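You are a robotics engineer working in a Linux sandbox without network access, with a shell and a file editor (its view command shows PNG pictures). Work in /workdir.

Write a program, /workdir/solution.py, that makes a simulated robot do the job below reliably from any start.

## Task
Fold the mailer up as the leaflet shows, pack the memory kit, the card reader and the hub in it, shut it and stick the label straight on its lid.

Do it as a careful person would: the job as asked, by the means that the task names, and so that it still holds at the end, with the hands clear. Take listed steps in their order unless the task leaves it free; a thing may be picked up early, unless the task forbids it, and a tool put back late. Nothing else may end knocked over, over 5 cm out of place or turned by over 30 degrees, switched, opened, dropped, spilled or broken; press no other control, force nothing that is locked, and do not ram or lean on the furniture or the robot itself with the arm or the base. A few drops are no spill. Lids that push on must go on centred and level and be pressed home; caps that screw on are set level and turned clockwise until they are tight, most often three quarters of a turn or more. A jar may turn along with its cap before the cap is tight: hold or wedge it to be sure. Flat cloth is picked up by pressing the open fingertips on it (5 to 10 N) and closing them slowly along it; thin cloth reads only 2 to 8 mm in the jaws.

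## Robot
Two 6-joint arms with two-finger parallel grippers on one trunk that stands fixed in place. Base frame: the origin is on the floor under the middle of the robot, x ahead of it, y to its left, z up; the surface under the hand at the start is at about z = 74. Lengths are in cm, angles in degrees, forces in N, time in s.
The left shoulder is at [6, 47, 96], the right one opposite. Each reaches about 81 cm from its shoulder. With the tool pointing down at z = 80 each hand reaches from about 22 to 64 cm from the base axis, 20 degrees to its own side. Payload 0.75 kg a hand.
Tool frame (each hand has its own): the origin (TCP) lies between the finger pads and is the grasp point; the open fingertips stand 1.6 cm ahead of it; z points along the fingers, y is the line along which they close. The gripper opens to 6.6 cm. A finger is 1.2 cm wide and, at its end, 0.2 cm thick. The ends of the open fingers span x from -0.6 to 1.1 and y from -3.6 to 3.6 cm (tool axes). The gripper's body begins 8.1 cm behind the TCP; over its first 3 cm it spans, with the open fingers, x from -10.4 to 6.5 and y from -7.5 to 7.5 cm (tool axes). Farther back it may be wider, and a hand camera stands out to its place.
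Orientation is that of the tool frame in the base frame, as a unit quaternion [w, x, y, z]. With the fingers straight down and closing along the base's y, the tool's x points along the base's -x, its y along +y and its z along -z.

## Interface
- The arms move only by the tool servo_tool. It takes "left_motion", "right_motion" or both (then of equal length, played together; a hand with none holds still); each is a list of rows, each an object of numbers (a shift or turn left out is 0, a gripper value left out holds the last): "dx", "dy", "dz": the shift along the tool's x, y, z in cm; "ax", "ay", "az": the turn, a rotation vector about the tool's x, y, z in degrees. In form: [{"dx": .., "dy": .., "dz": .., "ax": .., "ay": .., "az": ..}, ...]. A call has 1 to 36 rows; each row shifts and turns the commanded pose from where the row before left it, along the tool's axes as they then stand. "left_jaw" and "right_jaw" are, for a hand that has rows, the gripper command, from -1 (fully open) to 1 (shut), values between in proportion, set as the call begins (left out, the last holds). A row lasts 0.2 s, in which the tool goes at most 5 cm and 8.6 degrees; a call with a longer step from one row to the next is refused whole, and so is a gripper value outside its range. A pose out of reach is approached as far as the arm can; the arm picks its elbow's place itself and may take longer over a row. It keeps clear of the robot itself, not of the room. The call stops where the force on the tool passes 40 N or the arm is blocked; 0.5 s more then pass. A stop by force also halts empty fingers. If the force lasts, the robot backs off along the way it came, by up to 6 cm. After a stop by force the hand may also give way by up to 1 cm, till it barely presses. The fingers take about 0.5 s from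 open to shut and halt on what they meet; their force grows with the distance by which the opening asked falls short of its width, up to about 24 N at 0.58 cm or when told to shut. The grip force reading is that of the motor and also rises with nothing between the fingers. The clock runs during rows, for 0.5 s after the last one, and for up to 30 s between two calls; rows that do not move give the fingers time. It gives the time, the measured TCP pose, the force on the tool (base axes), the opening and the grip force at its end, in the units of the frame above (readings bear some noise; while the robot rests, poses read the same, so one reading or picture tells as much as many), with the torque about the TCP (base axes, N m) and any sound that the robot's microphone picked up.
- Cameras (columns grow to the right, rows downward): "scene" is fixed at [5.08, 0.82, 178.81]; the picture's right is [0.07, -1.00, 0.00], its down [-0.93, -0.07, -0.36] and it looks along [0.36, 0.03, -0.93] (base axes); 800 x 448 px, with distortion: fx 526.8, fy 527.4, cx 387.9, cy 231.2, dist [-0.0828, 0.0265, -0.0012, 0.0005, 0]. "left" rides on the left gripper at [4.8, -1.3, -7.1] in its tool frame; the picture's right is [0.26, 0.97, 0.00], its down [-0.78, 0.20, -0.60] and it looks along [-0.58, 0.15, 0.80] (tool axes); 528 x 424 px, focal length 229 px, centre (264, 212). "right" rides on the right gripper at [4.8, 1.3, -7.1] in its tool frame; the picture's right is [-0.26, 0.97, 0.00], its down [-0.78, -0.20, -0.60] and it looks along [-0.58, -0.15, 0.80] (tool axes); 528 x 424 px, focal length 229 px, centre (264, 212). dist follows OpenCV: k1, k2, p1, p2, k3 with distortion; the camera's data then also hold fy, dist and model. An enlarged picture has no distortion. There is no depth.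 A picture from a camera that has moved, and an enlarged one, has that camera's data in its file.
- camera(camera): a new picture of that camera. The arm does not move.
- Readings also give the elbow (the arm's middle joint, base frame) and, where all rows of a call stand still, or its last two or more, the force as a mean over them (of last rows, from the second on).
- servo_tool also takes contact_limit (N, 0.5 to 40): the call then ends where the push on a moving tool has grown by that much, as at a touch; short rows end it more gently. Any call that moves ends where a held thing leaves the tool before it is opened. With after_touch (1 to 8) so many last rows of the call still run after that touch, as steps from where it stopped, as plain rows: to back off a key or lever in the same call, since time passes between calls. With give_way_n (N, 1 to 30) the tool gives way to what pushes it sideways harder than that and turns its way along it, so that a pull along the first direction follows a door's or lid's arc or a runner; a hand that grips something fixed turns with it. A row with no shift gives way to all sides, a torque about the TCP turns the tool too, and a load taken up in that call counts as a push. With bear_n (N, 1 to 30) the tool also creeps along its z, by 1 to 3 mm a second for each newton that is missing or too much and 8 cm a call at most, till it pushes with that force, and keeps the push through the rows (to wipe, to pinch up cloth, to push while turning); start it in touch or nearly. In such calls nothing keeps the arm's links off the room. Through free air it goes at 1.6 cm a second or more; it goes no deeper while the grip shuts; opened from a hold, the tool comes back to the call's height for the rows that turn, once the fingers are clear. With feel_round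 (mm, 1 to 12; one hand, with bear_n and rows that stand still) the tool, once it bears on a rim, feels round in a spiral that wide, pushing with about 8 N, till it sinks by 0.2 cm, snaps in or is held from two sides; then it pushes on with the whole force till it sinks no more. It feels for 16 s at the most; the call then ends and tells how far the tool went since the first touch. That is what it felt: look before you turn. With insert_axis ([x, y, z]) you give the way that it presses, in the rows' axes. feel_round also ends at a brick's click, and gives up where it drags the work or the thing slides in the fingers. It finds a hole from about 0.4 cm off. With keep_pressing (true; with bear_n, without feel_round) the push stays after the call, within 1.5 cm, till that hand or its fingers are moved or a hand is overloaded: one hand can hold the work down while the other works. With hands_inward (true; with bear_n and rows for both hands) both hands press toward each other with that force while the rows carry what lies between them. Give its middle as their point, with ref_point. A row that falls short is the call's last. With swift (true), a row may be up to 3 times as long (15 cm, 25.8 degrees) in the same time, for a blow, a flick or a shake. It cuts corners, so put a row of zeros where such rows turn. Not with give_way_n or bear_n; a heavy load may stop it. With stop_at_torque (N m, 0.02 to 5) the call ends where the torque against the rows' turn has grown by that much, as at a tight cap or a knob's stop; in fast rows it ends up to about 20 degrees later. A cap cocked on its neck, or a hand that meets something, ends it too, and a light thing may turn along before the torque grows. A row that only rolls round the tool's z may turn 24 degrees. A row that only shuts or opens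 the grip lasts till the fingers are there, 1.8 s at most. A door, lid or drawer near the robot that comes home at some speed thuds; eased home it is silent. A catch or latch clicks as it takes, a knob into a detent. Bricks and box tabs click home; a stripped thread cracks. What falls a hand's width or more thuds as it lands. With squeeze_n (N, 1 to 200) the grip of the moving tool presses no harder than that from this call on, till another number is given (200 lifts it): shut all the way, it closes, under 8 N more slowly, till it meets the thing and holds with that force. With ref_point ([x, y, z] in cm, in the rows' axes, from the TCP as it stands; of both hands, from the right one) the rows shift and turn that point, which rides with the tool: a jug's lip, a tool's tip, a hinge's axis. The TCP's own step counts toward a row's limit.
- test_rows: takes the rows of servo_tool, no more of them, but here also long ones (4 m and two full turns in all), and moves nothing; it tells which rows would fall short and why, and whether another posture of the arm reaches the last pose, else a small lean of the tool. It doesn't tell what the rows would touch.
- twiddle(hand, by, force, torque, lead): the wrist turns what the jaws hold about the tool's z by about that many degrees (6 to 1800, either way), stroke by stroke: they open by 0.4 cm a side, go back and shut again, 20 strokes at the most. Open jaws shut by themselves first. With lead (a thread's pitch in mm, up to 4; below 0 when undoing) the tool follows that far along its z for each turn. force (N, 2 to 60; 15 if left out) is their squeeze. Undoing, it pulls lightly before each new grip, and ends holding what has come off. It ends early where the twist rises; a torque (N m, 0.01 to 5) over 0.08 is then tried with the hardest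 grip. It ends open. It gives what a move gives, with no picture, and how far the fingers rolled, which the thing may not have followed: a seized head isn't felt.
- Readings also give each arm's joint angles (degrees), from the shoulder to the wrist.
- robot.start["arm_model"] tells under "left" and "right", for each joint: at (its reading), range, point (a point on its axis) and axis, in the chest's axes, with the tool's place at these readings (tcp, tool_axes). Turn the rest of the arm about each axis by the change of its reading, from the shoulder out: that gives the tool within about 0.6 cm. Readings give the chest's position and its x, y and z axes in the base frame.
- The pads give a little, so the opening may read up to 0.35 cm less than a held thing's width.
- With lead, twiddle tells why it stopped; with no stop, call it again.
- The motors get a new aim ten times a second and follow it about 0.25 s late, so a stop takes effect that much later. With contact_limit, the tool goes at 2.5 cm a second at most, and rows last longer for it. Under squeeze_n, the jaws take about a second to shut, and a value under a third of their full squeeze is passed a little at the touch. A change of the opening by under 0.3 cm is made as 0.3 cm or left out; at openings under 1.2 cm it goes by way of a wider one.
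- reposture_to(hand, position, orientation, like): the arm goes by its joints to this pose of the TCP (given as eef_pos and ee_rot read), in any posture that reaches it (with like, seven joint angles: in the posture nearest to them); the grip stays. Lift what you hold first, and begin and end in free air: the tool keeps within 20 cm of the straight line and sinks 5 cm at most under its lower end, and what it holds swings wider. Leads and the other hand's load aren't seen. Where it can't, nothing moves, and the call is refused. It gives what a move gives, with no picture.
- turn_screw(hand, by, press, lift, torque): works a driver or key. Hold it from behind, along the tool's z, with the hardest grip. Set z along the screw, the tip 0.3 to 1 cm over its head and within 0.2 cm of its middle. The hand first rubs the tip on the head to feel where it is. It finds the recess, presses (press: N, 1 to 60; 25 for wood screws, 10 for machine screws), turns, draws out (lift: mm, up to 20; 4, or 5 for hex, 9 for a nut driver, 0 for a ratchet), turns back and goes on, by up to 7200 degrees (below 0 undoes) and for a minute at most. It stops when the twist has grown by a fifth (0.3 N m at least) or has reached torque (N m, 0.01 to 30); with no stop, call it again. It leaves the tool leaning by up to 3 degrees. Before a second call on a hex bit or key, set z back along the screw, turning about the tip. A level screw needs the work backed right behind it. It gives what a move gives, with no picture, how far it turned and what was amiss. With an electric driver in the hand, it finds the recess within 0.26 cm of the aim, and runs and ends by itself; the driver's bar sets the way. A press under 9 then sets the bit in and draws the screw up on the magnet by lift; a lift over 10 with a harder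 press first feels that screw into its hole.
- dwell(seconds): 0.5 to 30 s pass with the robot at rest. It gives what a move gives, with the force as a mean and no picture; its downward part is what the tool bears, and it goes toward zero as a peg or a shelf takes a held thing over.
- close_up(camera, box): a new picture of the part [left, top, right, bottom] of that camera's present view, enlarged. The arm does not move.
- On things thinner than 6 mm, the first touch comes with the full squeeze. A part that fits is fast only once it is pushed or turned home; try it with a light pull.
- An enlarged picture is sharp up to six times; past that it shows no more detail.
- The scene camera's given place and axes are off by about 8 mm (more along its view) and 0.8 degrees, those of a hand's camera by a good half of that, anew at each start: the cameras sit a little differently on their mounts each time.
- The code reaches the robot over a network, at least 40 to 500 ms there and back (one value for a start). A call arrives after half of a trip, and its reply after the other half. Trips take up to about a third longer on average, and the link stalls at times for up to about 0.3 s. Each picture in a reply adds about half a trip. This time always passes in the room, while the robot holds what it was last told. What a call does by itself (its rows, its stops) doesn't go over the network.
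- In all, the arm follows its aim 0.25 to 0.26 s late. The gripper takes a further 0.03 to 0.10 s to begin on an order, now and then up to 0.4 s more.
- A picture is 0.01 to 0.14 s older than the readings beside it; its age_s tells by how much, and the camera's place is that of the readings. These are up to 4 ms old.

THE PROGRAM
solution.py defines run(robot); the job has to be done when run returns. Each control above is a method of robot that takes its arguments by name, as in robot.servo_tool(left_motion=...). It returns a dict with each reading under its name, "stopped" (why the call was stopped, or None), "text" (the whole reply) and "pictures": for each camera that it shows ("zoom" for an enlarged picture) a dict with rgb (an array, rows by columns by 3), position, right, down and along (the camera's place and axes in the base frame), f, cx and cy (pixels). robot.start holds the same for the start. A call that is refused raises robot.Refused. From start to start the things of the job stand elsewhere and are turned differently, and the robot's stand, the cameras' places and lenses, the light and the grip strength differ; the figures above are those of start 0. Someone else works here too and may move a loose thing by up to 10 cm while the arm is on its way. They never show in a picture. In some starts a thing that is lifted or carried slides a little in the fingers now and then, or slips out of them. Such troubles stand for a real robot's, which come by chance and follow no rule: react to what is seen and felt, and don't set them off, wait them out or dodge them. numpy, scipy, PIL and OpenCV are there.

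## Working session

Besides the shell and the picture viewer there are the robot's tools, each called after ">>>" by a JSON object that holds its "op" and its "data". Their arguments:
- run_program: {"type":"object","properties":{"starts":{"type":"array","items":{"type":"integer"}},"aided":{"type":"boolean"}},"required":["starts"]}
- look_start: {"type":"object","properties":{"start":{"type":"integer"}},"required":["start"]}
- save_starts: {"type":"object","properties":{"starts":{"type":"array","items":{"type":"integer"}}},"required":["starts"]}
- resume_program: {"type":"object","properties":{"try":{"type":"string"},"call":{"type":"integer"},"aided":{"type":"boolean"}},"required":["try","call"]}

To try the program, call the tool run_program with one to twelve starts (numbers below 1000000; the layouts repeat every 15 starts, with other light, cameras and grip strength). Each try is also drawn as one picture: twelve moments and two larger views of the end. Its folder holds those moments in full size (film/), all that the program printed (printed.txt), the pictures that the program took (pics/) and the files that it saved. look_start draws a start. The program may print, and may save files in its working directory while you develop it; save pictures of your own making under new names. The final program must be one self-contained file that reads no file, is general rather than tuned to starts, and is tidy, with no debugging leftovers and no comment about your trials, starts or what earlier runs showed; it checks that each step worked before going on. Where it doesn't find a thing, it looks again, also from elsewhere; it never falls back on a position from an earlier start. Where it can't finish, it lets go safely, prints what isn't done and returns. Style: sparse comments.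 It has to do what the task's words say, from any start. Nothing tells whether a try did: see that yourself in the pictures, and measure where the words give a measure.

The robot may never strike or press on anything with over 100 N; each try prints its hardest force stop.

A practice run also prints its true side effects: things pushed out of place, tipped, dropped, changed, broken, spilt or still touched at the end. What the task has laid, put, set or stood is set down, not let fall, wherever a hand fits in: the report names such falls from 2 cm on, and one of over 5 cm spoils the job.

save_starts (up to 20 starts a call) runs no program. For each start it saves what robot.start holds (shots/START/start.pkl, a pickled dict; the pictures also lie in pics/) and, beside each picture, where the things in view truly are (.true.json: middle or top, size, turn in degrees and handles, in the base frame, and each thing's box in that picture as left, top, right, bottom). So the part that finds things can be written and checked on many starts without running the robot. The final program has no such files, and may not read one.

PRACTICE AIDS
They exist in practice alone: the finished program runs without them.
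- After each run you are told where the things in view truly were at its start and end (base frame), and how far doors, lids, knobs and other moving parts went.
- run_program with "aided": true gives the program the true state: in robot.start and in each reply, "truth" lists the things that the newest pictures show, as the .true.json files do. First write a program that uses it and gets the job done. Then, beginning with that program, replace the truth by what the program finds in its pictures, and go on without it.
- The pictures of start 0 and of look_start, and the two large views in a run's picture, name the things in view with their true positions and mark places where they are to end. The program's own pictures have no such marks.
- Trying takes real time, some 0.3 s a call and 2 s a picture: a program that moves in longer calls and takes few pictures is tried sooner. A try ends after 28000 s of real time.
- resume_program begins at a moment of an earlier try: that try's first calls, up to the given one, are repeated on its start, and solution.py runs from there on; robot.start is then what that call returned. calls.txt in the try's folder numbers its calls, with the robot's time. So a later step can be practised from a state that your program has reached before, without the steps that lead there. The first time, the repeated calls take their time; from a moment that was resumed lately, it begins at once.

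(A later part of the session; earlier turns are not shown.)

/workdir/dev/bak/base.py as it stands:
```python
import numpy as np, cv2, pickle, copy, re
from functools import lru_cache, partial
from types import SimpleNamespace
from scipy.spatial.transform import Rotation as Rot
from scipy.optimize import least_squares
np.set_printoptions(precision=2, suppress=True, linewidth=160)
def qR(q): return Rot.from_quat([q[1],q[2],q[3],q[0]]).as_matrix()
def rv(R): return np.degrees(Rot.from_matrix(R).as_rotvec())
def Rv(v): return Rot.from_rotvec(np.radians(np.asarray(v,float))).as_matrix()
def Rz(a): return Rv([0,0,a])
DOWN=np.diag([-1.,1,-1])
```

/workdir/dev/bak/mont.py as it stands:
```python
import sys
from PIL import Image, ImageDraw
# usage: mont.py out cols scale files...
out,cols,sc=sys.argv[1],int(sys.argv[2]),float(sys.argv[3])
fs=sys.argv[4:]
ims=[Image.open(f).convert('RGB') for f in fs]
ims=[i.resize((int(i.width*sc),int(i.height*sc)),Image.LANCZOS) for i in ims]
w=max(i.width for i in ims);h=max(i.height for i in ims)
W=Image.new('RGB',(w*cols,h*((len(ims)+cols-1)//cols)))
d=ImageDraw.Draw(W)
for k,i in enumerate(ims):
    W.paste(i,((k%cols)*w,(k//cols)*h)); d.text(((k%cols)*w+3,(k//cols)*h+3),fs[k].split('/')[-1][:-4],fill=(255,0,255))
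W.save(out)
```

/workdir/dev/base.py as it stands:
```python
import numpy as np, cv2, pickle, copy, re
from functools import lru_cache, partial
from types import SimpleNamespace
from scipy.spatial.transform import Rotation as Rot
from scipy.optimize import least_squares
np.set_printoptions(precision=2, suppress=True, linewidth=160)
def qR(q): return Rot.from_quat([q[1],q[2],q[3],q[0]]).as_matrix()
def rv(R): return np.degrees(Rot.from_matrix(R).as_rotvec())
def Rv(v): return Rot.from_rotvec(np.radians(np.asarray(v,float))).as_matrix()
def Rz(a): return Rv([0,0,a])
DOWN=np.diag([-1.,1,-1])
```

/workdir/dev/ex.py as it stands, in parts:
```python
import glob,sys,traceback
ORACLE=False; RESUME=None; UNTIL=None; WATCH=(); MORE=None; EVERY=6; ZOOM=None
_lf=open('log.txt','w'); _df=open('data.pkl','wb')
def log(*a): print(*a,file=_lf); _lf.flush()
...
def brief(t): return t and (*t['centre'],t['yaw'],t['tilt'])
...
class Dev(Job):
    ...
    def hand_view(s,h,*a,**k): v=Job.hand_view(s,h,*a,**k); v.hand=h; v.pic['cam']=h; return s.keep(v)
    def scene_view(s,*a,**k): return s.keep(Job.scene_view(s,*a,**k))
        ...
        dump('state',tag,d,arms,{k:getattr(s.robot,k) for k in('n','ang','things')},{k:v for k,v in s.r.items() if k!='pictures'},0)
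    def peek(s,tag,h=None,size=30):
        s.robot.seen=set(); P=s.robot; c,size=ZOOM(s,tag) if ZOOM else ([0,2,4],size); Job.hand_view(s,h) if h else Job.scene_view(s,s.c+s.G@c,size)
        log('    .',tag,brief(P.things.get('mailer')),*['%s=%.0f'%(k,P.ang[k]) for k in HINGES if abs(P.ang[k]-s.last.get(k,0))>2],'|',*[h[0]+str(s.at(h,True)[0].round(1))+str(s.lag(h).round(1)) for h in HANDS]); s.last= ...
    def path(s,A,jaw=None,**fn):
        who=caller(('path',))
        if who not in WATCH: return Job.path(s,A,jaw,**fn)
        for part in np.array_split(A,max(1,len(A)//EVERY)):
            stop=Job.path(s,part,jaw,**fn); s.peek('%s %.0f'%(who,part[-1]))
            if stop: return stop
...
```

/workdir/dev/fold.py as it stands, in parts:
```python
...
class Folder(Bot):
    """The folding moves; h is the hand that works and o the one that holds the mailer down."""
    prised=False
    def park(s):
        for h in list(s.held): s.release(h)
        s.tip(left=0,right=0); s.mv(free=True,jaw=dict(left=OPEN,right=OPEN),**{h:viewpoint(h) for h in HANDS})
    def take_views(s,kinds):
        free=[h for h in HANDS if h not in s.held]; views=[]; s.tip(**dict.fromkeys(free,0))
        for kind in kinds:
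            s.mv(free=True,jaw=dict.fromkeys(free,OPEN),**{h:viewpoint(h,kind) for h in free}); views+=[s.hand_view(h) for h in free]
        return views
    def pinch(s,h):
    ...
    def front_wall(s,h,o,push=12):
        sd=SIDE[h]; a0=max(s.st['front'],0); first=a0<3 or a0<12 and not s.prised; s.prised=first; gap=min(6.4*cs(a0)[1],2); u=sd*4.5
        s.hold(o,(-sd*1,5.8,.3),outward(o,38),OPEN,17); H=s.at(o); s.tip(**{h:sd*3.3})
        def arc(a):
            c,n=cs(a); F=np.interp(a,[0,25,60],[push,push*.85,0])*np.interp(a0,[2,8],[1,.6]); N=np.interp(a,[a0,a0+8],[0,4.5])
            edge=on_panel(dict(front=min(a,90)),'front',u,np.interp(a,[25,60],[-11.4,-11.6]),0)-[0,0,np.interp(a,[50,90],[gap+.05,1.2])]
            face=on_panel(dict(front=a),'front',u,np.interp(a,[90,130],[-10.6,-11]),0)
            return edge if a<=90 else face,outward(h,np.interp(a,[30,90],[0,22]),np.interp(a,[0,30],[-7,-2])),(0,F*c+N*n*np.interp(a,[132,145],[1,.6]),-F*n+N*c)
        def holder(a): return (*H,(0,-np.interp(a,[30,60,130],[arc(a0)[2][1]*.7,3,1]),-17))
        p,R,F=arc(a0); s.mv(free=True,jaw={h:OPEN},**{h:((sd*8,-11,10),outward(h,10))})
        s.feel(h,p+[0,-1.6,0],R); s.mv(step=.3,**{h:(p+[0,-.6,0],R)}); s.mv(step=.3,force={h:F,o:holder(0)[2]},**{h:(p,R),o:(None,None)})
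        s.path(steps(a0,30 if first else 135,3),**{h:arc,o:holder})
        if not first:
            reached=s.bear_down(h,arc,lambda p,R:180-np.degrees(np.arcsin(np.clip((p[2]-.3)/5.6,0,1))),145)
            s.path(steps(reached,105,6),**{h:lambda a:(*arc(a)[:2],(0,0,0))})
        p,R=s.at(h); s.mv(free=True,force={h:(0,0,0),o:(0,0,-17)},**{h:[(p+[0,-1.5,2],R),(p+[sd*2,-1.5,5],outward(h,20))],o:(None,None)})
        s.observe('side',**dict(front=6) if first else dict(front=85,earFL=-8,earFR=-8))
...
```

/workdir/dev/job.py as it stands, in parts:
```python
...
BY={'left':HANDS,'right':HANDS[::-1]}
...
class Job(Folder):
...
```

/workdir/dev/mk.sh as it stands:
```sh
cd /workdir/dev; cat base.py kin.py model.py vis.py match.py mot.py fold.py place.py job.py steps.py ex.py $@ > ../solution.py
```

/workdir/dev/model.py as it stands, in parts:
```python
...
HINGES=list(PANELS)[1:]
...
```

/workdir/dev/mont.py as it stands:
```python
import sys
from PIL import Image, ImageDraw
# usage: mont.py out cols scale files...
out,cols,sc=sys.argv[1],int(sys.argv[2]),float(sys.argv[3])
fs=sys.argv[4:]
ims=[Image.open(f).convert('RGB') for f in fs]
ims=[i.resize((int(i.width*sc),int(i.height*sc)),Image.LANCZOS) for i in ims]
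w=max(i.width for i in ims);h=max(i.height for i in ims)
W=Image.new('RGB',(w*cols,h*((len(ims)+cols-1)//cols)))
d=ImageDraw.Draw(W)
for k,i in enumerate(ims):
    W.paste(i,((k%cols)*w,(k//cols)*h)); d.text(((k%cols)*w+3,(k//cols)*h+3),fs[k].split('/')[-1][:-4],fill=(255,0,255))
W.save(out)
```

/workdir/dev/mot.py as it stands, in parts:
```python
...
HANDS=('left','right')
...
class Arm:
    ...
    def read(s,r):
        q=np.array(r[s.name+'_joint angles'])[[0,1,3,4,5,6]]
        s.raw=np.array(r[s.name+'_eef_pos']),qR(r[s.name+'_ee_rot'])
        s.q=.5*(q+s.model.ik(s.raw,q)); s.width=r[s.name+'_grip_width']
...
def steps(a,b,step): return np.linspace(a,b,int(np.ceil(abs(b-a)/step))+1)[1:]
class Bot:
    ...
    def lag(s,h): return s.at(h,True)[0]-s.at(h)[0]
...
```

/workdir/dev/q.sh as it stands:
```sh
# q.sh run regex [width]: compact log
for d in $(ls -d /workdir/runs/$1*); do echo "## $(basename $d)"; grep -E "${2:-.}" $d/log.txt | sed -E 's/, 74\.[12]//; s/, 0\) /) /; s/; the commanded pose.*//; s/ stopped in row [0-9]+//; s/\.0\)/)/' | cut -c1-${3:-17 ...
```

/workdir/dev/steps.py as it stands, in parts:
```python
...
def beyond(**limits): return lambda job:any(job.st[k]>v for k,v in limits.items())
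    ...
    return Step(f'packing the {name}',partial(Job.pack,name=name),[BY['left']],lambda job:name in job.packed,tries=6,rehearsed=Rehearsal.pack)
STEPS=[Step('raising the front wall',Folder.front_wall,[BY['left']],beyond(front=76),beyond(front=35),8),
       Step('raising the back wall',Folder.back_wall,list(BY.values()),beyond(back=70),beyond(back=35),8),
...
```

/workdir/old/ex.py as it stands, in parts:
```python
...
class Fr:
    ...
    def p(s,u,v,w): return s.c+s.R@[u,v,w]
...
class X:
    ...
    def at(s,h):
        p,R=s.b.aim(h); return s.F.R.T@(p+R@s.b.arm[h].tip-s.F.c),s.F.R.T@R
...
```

```bash
cd /workdir/dev; sh q.sh 087_start54 . 200; ls ../runs/087_start54/pics | grep -v json | tr '\n' ' '; cd ../runs/087_start54/pics; python /workdir/dev/mont.py /tmp/a.png 3 0.6 $(ls *zoom.png | head -9)
```

```text
## 087_start54
resume 081_start54 2 0.4
== 2 [0] raising the front wall call 74 t98
   feel left -0.01
    . front_wall 28 (40.1, 1.4, -84) front=22 | l[ -4.5 -11.1   1.9][-0.  -0.3 -0.5] r[0.8 5.7 0.4][-0.3  0.1  0.1]
    . front_wall 52 (40.1, 1.4, -84) front=47 | l[-4.4 -9.6  4.1][ 0.1 -0.2 -0.2] r[0.8 5.7 0.5][-0.3  0.1  0.2]
    . front_wall 72 (40.1, 1.4, -84) front=72 | l[-4.2 -7.2  5.3][0.3 0.2 0.2] r[0.8 5.7 0.5][-0.3  0.1  0.2]
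    . front_wall 93 (40.1, 1.4, -84) front=92 | l[-4.4 -5.2  5.4][ 0.1  0.1 -0. ] r[0.8 5.7 0.4][-0.3  0.1  0.1]
    . front_wall 114 (40.1, 1.4, -84) front=113 | l[-4.4 -3.3  5. ][ 0.1  0.  -0.2] r[0.8 5.7 0.4][-0.3  0.1  0.1]
    . front_wall 135 (40.1, 1.4, -84) front=133 | l[-4.4 -1.8  4. ][ 0.1 -0.2 -0.2] r[0.8 5.7 0.4][-0.3  0.1  0.1]
   bear 145 [-4.3 -0.9  3.5] [ 0.2 -0.1  0.2] [-17.   8.  23.]
    . bear (40.2, 1.4, -85) front=142 earFR=-15 earFL=-15 | l[-4.3 -0.9  3.5][ 0.2 -0.1  0.2] r[0.9 5.9 0.4][-0.2  0.3  0.1]
    . front_wall 105 (40.2, 1.4, -85) front=100 earFR=-1 earFL=-1 | l[-4.5 -4.3  5. ][ 0.  -0.1 -0.4] r[0.9 5.9 0.4][-0.2  0.2  0.1]
  front_wall t147 (40.2, 1.4, -85) d(-0.2 0.4 0.1) front=84 earFR=-1 earFL=-1
STUCK more
090_zoom.png 103_zoom.png 106_zoom.png 108_zoom.png 110_zoom.png 113_zoom.png 115_zoom.png 123_zoom.png 125_zoom.png 129_left.png 130_zoom.png 
```

View /tmp/a.png

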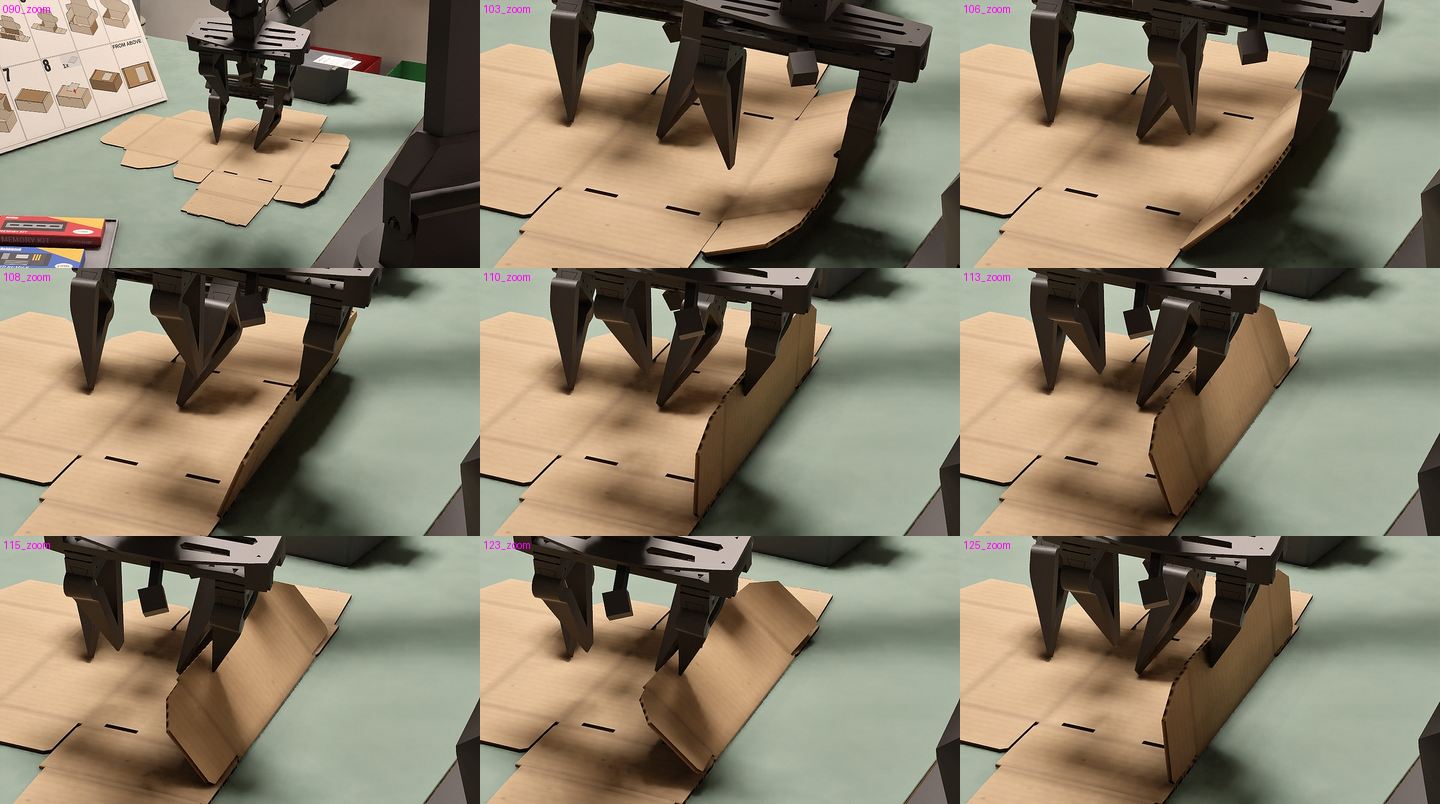

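```bash
cd /workdir/runs; sed -n 80,92p 081_start54/calls.txt | cut -c1-160; echo; sed -n 96,105p 081_start59/calls.txt | cut -c1-160; cat 081_start54/printed.txt | head
```

```text
80 107.9 s servo_tool
81 108.8 s servo_tool
82 110.2 s servo_tool
83 111.2 s servo_tool
84 119.0 s servo_tool
85 121.2 s servo_tool
86 122.7 s servo_tool
87 124.1 s servo_tool
88 126.3 s servo_tool
89 127.5 s servo_tool
90 128.8 s servo_tool
91 128.9 s camera
92 129.1 s close_up

96 157.3 s servo_tool
97 158.7 s servo_tool
98 166.9 s servo_tool
99 169.1 s servo_tool
100 170.8 s servo_tool
101 173.2 s servo_tool
102 174.6 s servo_tool
103 176.3 s servo_tool
104 176.7 s camera
105 177.2 s close_up
```

```bash
cd /workdir/dev; for n in 47 48 51 56; do sh q.sh 081_start$n '^==|^  [a-z!]|sight_label' 190 | awk '/\[14\]/{f=1} f' | tail -n +2; done; cd ../runs/081_start52/pics; python /workdir/dev/mont.py /tmp/a.png 3 0.7 $(ls *.png | awk -F_ '$1>=655 && $1<=698')
```

```text
  pack t1098 (34.8, 6.1, -94) d(0.2 -0.1 0.2) topR=94(69) innerR=86(94)
== 23 [15] shutting the lid call 661 t1098
  !! 677 shut (left hand): the force on the tool passed its limit at 40 N 
  shut t1142 (38.7, 4.2, -114) d(0.3 -0.1 0.2) lid=24 flap=70 topR=94(69) innerR=85(94)
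== 24 [15] shutting the lid call 687 t1142
  position t1160 (38.0, -1.5, -112) d(0.2 -0.2 -0.1) front=(89) topR=94(69) innerR=85(94)
  position t1178 (40.8, 3.8, -116) d(0.2 -0.2 0.1) front=90 topR=94(69)
  position t1194 (39.9, -2.2, -114) d(0.2 -0.2 -0.4) front=(89) topR=94(69) innerR=86(95)
  shut t1246 (38.9, -1.6, -113) d(0.2 -0.1 -0.5) lid=(86) flap=(104) topR=94(69) innerR=85(95)
== 25 [16] sticking the label on call 764 t1246
  position t1268 (39.7, -1.8, -88) d(0.2 -0.1 -0.1) front=(89) topR=94(69) innerR=85(95)
   fit sight_label label x=39.5 y=-3.6 z=85.2 yaw=-87.8 pitch=-26 roll=-7 53 0.88 true (39.5, -3.6, 85.1, -86.0, 27)
  stick_label t1359 (40.1, -2.4, -88) d(0.2 -0.1 -0.4) lid=92 flap=88(104) topR=94(69) innerR=85(95)
   fit sight_label label x=40.7 y=-3.4 z=80.7 yaw=-88.0 pitch=-0 roll=3 191 0.80 true (40.5, -3.3, 80.6, -88.0, 3)
  pack t1095 (32.2, 7.8, -92) d(0.2 0.3 0.5) topR=95(72) innerR=85(98) topL=82(90) innerL=97(86)
== 23 [15] shutting the lid call 686 t1095
  !! 702 shut (left hand): the force on the tool passed its limit at 40 N 
  shut t1137 (36.6, 5.5, -110) d(0.2 0.2 -0.3) lid=24 flap=63(81) topR=94(69) innerR=85(98) topL=82(90)
== 24 [15] shutting the lid call 712 t1137
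  !! 721 carry left hand out of reach, approached as far as the arm can: row 1 (row 1: the arm can't take that pose from this posture; short by 0.0 cm and 3.0 degrees)
  position t1161 (35.7, -0.7, -105) d(0.1 0.2 0.3) front=(90) flap=63 topR=94(77) innerR=85(110)
  shut t1209 (34.4, -0.7, -103) d(0.1 0.2 -0.1) lid=(85) flap=(90) topR=95(77) innerR=85(109) innerL=97(86)
== 25 [16] sticking the label on call 764 t1209
   fit sight_label label x=34.2 y=-1.9 z=85.0 yaw=-103.1 pitch=-27 roll=-7 54 0.90 true (33.9, -2.1, 84.7, -102.0, 27)
  stick_label t1295 (34.9, -1.6, -104) d(0.1 0.3 0.6) lid=92 flap=88(96) topR=95(80) innerR=85(109) innerL=97(86)
   fit sight_label label x=34.8 y=-1.7 z=80.7 yaw=-103.2 pitch=-0 roll=3 185 0.77 true (34.6, -2.0, 80.6, -103.0, 3)
  pack t1033 (32.2, 8.1, -96) d(-0.0 0.6 0.7)
== 22 [15] shutting the lid call 653 t1033
  shut t1085 (31.0, 8.4, -95) d(-0.1 0.5 1.0) lid=(88) flap=(88)
== 23 [16] sticking the label on call 690 t1085
   fit sight_label label x=30.6 y=7.2 z=84.9 yaw=-94.2 pitch=-26 roll=-7 53 0.88 true (30.7, 6.9, 84.6, -93.0, 27)
  stick_label t1171 (31.4, 7.7, -95) d(-0.1 0.6 0.7) lid=92(86) flap=88(84)
   fit sight_label label x=31.6 y=7.4 z=80.8 yaw=-94.1 pitch=0 roll=2 185 0.77 true (31.6, 7.0, 80.6, -95.0, 3)
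  pack t1032 (36.3, 3.4, -93) d(0.6 -0.5 -0.9) topL=94(79) innerL=86(72)
== 23 [15] shutting the lid call 620 t1032
  shut t1086 (35.2, 3.3, -92) d(0.7 -0.6 -0.7) lid=(84) flap=(87) topL=94(79) innerL=86(72)
== 24 [16] sticking the label on call 657 t1086
   fit sight_label label x=35.4 y=1.2 z=84.8 yaw=-93.0 pitch=-27 roll=-6 54 0.90 true (34.8, 1.8, 84.7, -91.0, 27)
  stick_label t1177 (35.5, 2.8, -92) d(0.6 -0.5 -0.7) lid=92(85) flap=88 topL=94(79) innerL=86(72)
   fit sight_label label x=36.6 y=1.6 z=80.7 yaw=-92.5 pitch=0 roll=3 182 0.76 true (36.0, 2.1, 80.6, -92.0, 3)
```

View /tmp/a.png

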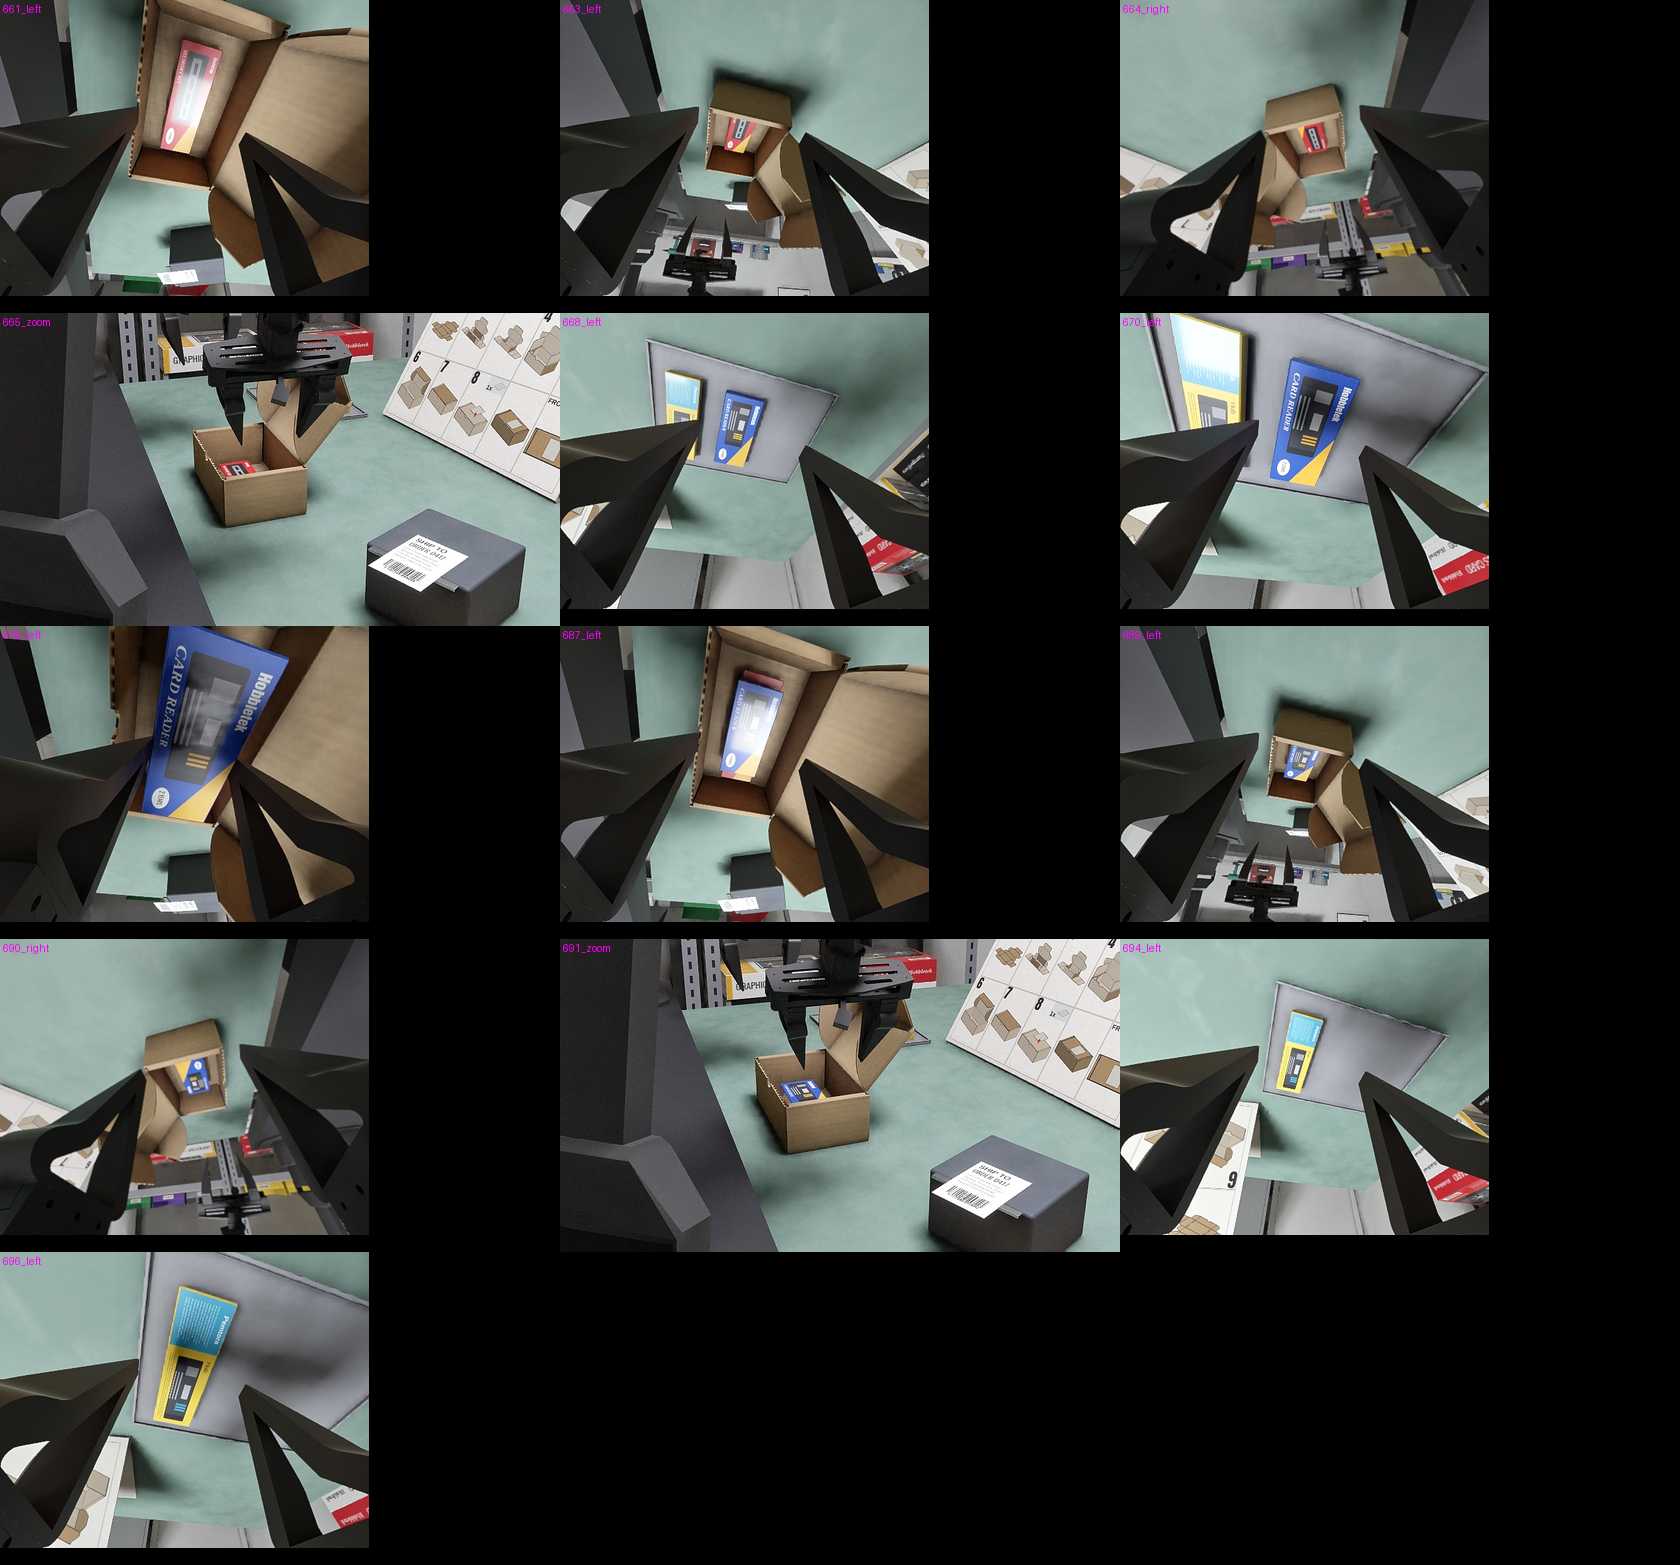

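```bash
cd /workdir/dev; python - <<'E'
f=open('fold.py').read()
f=f.replace("lambda p,R:180-np.degrees(np.arcsin(np.clip((p[2]-.3)/5.6,0,1))),145)","lambda p,R:np.degrees(np.arctan2(p[2]-.3,-5.41-p[1])),150)")
open('fold.py','w').write(f)
s=open('steps.py').read()
s=s.replace("[BY['left']],beyond(front=76),beyond(front=35),8)","[BY['left']],lambda job:job.st['front']>(80.5 if job.overfolds<3 else 70),beyond(front=35),9)")
open('steps.py','w').write(s)
f=open('fold.py').read()
f=f.replace("    prised=False\n","    prised=False; overfolds=0\n").replace("            s.path(steps(reached,105,6)","            s.overfolds+=1; s.path(steps(reached,105,6)")
open('fold.py','w').write(f)
E
cat > cfg.py <<'E'
ORACLE=False; RESUME=['081_start47','081_start48','081_start52']; MORE=1; WATCH=('shut',); EVERY=12
ZOOM=lambda s,t:([0,0,9],22)
E
sh mk.sh cfg.py; for n in 47 48 52; do grep -h position ../runs/081_start$n/pics/000_scene.json | cut -c1-100; done
```

```text
{"position": [27.86, 34.38, 187.32], "right": [-0.8351, -0.5501, 0.0], "down": [-0.5317, 0.8072, -0.
{"position": [5.67, -83.44, 107.4], "right": [0.8925, -0.451, 0.0], "down": [-0.0898, -0.1777, -0.98
{"position": [7.75, -73.94, 114.91], "right": [0.9304, -0.3665, 0.0], "down": [-0.1138, -0.2889, -0.
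```

>>> {"op": "resume_program", "data": {"try": "081_start48", "call": 686, "aided": true}}

```text
start 48: the program ran to its end; ended at 1164 s after 48 calls; force stops 1, the hardest at 40 N; side effects: none; picture: runs/088_start48/film.png
truly, at the start (base frame, cm): mailer middle [35.4, 11.3, 74.1], turned -87.0 degrees; memory kit middle [45.4, 42.0, 75.2], turned 82.0 degrees; mailer inside top [35.8, 11.3, 74.3], turned -87.0 degrees; card reader middle [52.9, 40.9, 75.2], turned 82.0 degrees; hub middle [60.5, 39.9, 75.2], turned 82.0 degrees; label middle [32.9, -32.3, 81.5], turned -95.0 degrees; mailer right front ear middle [27.4, -0.4, 74.1], turned to -0.0 degrees (shut 90.0, open 0.0); mailer right outer wall middle [35.9, -1.3, 74.1], turned to -0.0 degrees (shut 90.0, open 0.0); mailer right wall top middle [36.1, -4.8, 74.1], turned to 0.0 degrees (shut 90.0, open 0.0); mailer front wall middle [26.7, 10.9, 74.1], turned to 0.0 degrees (shut 90.0, open 0.0); mailer right inner wall middle [36.2, -8.4, 74.1], turned to 0.0 degrees (shut 90.0, open 0.0); mailer right back ear middle [44.4, 0.3, 74.1], turned to 0.0 degrees (shut 90.0, open 0.0); mailer back wall middle [44.0, 11.7, 74.1], turned to -0.0 degrees (shut 90.0, open 0.0); mailer left inner wall middle [34.5, 31.0, 74.1], turned to 0.0 degrees (shut 90.0, open 0.0); mailer left wall top middle [34.6, 27.5, 74.1], turned to 0.0 degrees (shut 90.0, open 0.0); mailer left front ear middle [26.3, 22.3, 74.1], turned to -0.0 degrees (shut 90.0, open 0.0)
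truly, at the end (base frame, cm): mailer middle [32.1, 6.6, 74.1], turned -92.0 degrees; memory kit middle [32.2, 6.6, 75.1], turned 88.0 degrees; card reader middle [32.7, 7.1, 76.7], turned 88.0 degrees; hub middle [32.1, 7.0, 78.3], turned 88.0 degrees; label middle [32.9, -32.3, 81.5], turned -95.0 degrees; mailer right lid wing middle [35.7, -1.8, 86.2], turned to 88.2 degrees (shut 90.0, open 0.0); mailer right wall top middle [31.9, -2.4, 80.6], turned to 94.7 degrees (shut 90.0, open 0.0); mailer left lid wing middle [36.2, 14.7, 86.2], turned to 90.2 degrees (shut 90.0, open 0.0); mailer left wall top middle [32.4, 15.6, 80.7], turned to 82.0 degrees (shut 90.0, open 0.0); mailer right outer wall middle [31.8, -2.7, 77.4], turned to 89.6 degrees (shut 90.0, open 0.0); mailer right front ear middle [28.8, -2.3, 77.3], turned to 89.5 degrees (shut 90.0, open 0.0); mailer right inner wall middle [31.9, -2.0, 77.4], turned to 84.7 degrees (shut 90.0, open 0.0); mailer left outer wall middle [32.4, 16.0, 77.4], turned to 89.6 degrees (shut 90.0, open 0.0); mailer left front ear middle [29.4, 15.7, 77.3], turned to 89.5 degrees (shut 90.0, open 0.0); mailer left inner wall middle [32.4, 15.3, 77.5], turned to 97.3 degrees (shut 90.0, open 0.0); mailer tuck flap middle [36.2, 6.5, 91.6], turned to 86.5 degrees (shut 90.0, open 0.0)
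truly, parts that move: mailer right front ear turns from 90 (shut) to 0 (open) degrees: -0 at the start, -21.3 to 166.3 on the way, 89.5 at the end; mailer right outer wall turns from 90 (shut) to 0 (open) degrees: -0 at the start, -0.6 to 90.4 on the way, 89.6 at the end; mailer right wall top turns from 90 (shut) to 0 (open) degrees: 0 at the start, -0.2 to 98.2 on the way, 94.7 at the end; mailer front wall turns from 90 (shut) to 0 (open) degrees: 0 at the start, 0 to 144.3 on the way, 89.4 at the end; mailer right inner wall turns from 90 (shut) to 0 (open) degrees: 0 at the start, 0 to 100.5 on the way, 84.7 at the end; mailer right back ear turns from 90 (shut) to 0 (open) degrees: 0 at the start, -41.1 to 162.4 on the way, 89.5 at the end; mailer back wall turns from 90 (shut) to 0 (open) degrees: -0 at the start, -0 to 109.8 on the way, 88.9 at the end; mailer left inner wall turns from 90 (shut) to 0 (open) degrees: 0 at the start, 0 to 105.6 on the way, 97.3 at the end
```

```bash
cd /workdir/dev; sh q.sh 088_start48 . 220; cd ../runs/088_start48/pics; python /workdir/dev/mont.py /tmp/a.png 4 0.52 $(ls *zoom.png | tail -n +2 | tail -13 | head -12)
```

```text
## 088_start48
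resume 081_start48 23 0.6
== 23 [15] shutting the lid call 686 t1095
   seat right other width 6.60 lag [-0.06  0.14 -0.04]
    . shut 0 (32.2, 7.6, -91) lid=6 | l[ 0.4  3.7 17.5][ 0.4 -0.7  0. ] r[ 8.2 -1.9  7.1][-0.2  0.1  0.1]
    . shut 22 (32.2, 7.6, -91) lid=21 flap=66 wingR=95 | l[ 0.3  0.8 16.7][0.6 0.  0.4] r[ 8.2 -1.9  7.1][-0.2  0.1  0. ]
    . shut 38 (32.2, 7.6, -91) flap=106 | l[-0.3 -2.1 14.1][ 0.1 -0.2 -0.2] r[ 8.2 -1.8  7.1][-0.2  0.2  0. ]
    . shut 44 (32.2, 7.6, -91) lid=16 flap=120 wingR=89 | l[-0.2 -0.7 13.9][ 0.1 -0.2 -0.1] r[ 8.2 -1.8  7.1][-0.2  0.2  0. ]
    . shut 50 (32.2, 7.6, -91) flap=141 | l[ 0.1  0.2 11.8][ 0.3 -0.4 -0.3] r[ 8.2 -1.8  7.1][-0.2  0.2  0.1]
    . shut 57 (32.2, 7.6, -91) lid=12 flap=147 | l[ 0.1  0.9 11.3][ 0.3 -0.3 -0.1] r[ 8.2 -1.8  7.1][-0.2  0.2  0.1]
    . shut 64 (32.2, 7.6, -91) lid=4 flap=156 | l[-0.1  2.  10.2][ 0.2  0.1 -0.1] r[ 8.2 -1.8  7.1][-0.2  0.2  0.1]
    . shut 70 (32.2, 7.6, -91) lid=-13 | l[-0.2  2.8  9.2][ 0.   0.1 -0.2] r[ 8.3 -1.9  7.1][-0.1  0.1  0. ]
    . shut 76 (32.2, 7.6, -91) lid=-15 flap=143 | l[-0.2  2.2  8.8][-0.   0.1 -0.4] r[ 8.3 -1.9  7.1][-0.1  0.1  0. ]
    . shut 82 (32.2, 7.6, -91) | l[0.  1.6 8.8][ 0.   0.1 -0.4] r[ 8.2 -1.8  7.1][-0.2  0.2  0.1]
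    . shut 110 (32.1, 6.6, -92) | l[-0.2 -1.1  6.2][-0.2 -0.6 -1. ] r[14.6 -2.   8.2][0.2 0.  0.2]
  shut t1158 (32.1, 6.6, -92) d(0.2 0.2 0.3) lid=(-6) flap=(88) topR=95(69) innerR=85(98) topL=82(90) innerL=97(86)
STUCK more
```

View /tmp/a.png

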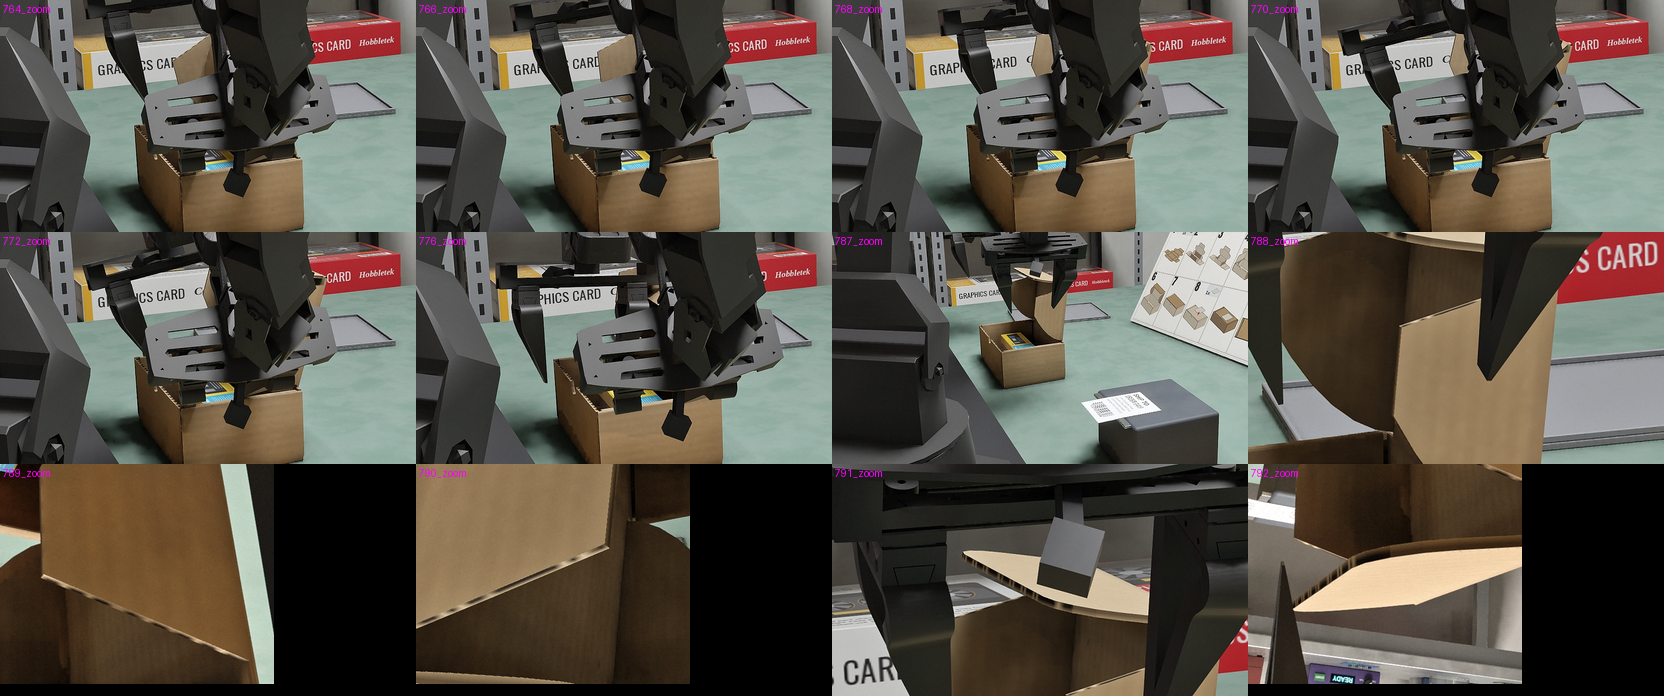

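```bash
cd /workdir/dev; python - <<'E'
e=open('ex.py').read()
e=e.replace("ZOOM=None\n","ZOOM=None; PEEK=()\n",1)
a=e.index("    def peek("); b=e.index("    def path(s,A")
e=e[:a]+'''    def peek(s,tag,size=30):
        s.robot.seen=set(); P=s.robot; c,size=ZOOM(s,tag) if ZOOM else ([0,2,4],size)
        for h in PEEK or ('scene',): Job.scene_view(s,s.c+s.G@c,size) if h=='scene' else Job.hand_view(s,h)
        log('    .',tag,brief(P.things.get('mailer')),*['%s=%.0f'%(k,P.ang[k]) for k in HINGES if abs(P.ang[k]-s.last.get(k,0))>2],'|',*[h[0]+str(s.at(h,True)[0].round(1))+str(s.lag(h).round(1))+str((s.G.T@s.r[h+'_force']).round().astype(int)) for h in HANDS]); s.last=dict(P.ang)
'''+e[b:]
open('ex.py','w').write(e)
E
cat > cfg.py <<'E'
ORACLE=False; RESUME=['081_start47','081_start48','081_start52']; MORE=1; WATCH=('shut',); EVERY=12; PEEK=('left',)
E
sh mk.sh cfg.py
```

```text
(no output)
```

>>> {"op": "resume_program", "data": {"try": "081_start48", "call": 686, "aided": true}}

```text
start 48: the program ran to its end; ended at 1148 s after 34 calls; force stops 1, the hardest at 40 N; side effects: none; picture: runs/089_start48/film.png
truly, at the start (base frame, cm): mailer middle [35.4, 11.3, 74.1], turned -87.0 degrees; memory kit middle [45.4, 42.0, 75.2], turned 82.0 degrees; mailer inside top [35.8, 11.3, 74.3], turned -87.0 degrees; card reader middle [52.9, 40.9, 75.2], turned 82.0 degrees; hub middle [60.5, 39.9, 75.2], turned 82.0 degrees; label middle [32.9, -32.3, 81.5], turned -95.0 degrees; mailer right front ear middle [27.4, -0.4, 74.1], turned to -0.0 degrees (shut 90.0, open 0.0); mailer right outer wall middle [35.9, -1.3, 74.1], turned to -0.0 degrees (shut 90.0, open 0.0); mailer right wall top middle [36.1, -4.8, 74.1], turned to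 0.0 degrees (shut 90.0, open 0.0); mailer front wall middle [26.7, 10.9, 74.1], turned to 0.0 degrees (shut 90.0, open 0.0); mailer right inner wall middle [36.2, -8.4, 74.1], turned to 0.0 degrees (shut 90.0, open 0.0); mailer right back ear middle [44.4, 0.3, 74.1], turned to 0.0 degrees (shut 90.0, open 0.0); mailer back wall middle [44.0, 11.7, 74.1], turned to -0.0 degrees (shut 90.0, open 0.0); mailer left inner wall middle [34.5, 31.0, 74.1], turned to 0.0 degrees (shut 90.0, open 0.0); mailer left wall top middle [34.6, 27.5, 74.1], turned to 0.0 degrees (shut 90.0, open 0.0); mailer left front ear middle [26.3, 22.3, 74.1], turned to -0.0 degrees (shut 90.0, open 0.0)
truly, at the end (base frame, cm): mailer middle [36.6, 5.2, 74.1], turned -111.0 degrees; card reader middle [37.2, 5.6, 76.7], turned 69.0 degrees; hub middle [36.6, 5.7, 78.3], turned 69.0 degrees; label middle [32.9, -32.3, 81.5], turned -95.0 degrees; mailer right lid wing middle [34.9, -3.0, 84.7], turned to 88.4 degrees (shut 90.0, open 0.0); mailer right wall top middle [33.5, -3.3, 80.6], turned to 94.1 degrees (shut 90.0, open 0.0); mailer right outer wall middle [33.4, -3.6, 77.4], turned to 89.6 degrees (shut 90.0, open 0.0); mailer right inner wall middle [33.6, -2.9, 77.4], turned to 85.3 degrees (shut 90.0, open 0.0); mailer tuck flap middle [35.5, 5.6, 90.7], turned to 63.2 degrees (shut 90.0, open 0.0); mailer left lid wing middle [40.7, 12.4, 84.7], turned to 90.1 degrees (shut 90.0, open 0.0); mailer lid middle [39.9, 3.9, 85.5], turned to 20.9 degrees (shut 90.0, open 0.0); mailer left wall top middle [39.8, 13.6, 80.7], turned to 82.0 degrees (shut 90.0, open 0.0); mailer left front ear middle [36.9, 14.7, 77.3], turned to 89.5 degrees (shut 90.0, open 0.0); mailer left outer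 wall middle [39.9, 13.9, 77.4], turned to 89.6 degrees (shut 90.0, open 0.0); mailer left inner wall middle [39.7, 13.3, 77.5], turned to 97.3 degrees (shut 90.0, open 0.0); mailer front wall middle [31.5, 7.1, 77.4], turned to 89.4 degrees (shut 90.0, open 0.0)
truly, parts that move: mailer right front ear turns from 90 (shut) to 0 (open) degrees: -0 at the start, -0 to 89.5 on the way, 89.5 at the end; mailer right outer wall turns from 90 (shut) to 0 (open) degrees: -0 at the start, -0 to 89.8 on the way, 89.6 at the end; mailer right wall top turns from 90 (shut) to 0 (open) degrees: 0 at the start, 0 to 95.1 on the way, 94.1 at the end; mailer front wall turns from 90 (shut) to 0 (open) degrees: 0 at the start, 0 to 89.4 on the way, 89.4 at the end; mailer right inner wall turns from 90 (shut) to 0 (open) degrees: 0 at the start, 0 to 85.3 on the way, 85.3 at the end; mailer right back ear turns from 90 (shut) to 0 (open) degrees: 0 at the start, 0 to 89.5 on the way, 89.5 at the end; mailer back wall turns from 90 (shut) to 0 (open) degrees: -0 at the start, -0 to 90.8 on the way, 90.1 at the end; mailer left inner wall turns from 90 (shut) to 0 (open) degrees: 0 at the start, 0 to 97.3 on the way, 97.3 at the end
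```

```bash
cd /workdir/dev; sh q.sh 089_start48 . 220; cd ../runs/089_start48/pics; python /workdir/dev/mont.py /tmp/a.png 4 0.75 $(ls *left.png | tail -13 | head -11)
```

```text
## 089_start48
resume 081_start48 23 0.6
== 23 [15] shutting the lid call 686 t1095
   seat right other width 6.60 lag [-0.06  0.14 -0.04]
    . shut 0 (32.2, 7.5, -91) lid=6 | l[ 0.4  3.8 17.5][ 0.4 -0.6  0. ][5 5 3] r[ 8.3 -1.8  7. ][-0.1  0.2 -0. ][ 1 -4 20]
    . shut 22 (32.2, 7.5, -91) lid=22 wingR=96 | l[ 0.3  0.8 16.6][0.6 0.1 0.4][4 7 6] r[ 8.3 -1.8  7. ][-0.1  0.2 -0. ][-1  0 19]
    . shut 38 (32.2, 7.5, -91) lid=39 flap=89 wingR=102 | l[ 0.  -2.6 14.1][ 0.5 -0.6 -0.2][ 1 -1  5] r[ 8.2 -1.8  7.1][-0.2  0.2  0. ][ 1 -1 19]
    . shut 44 (32.2, 7.5, -91) back=86 flap=112 | l[-0.  -1.2 14.1][ 0.4 -0.9  0.2][ -9 -12   8] r[ 8.3 -1.8  7.1][-0.1  0.2  0. ][ 0  0 19]
    . shut 50 (34.4, 6.2, -105) lid=56 flap=104 wingR=118 | l[ 0.6 -0.4 12.2][ 1.  -1.4  0.3][-4 -8 15] r[ 8.3 -1.5  7. ][-0.1  0.5 -0.1][-2  0 17]
    . shut 57 (34.8, 6.0, -106) lid=58 flap=106 | l[ 0.7  0.  11.8][ 1.5 -1.9  0.8][ -4 -12  20] r[ 8.4 -1.3  7. ][ 0.   0.7 -0.1][-2  1 16]
    . shut 64 (35.8, 5.5, -107) lid=61 | l[ 1.1  0.9 11.4][ 2.1 -1.8  1.7][-12 -20  24] r[ 8.9 -0.4  7. ][ 0.5  1.6 -0.1][ 1  2 18]
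  !! 709 shut (left hand): the force on the tool passed its limit at 40 N 
    . shut 70 (36.9, 5.1, -107) back=87 flap=103 | l[ 1.3  1.3 11.2][0. 0. 0.][2 3 2] r[9.1 0.2 7. ][0. 0. 0.][2 0 2]
  shut t1147 (36.6, 5.2, -111) d(0.2 0.2 0.7) lid=21 flap=63 topR=94(86) innerR=85(101) wingR=88(85) topL=82(90) innerL=97(86)
STUCK more
```

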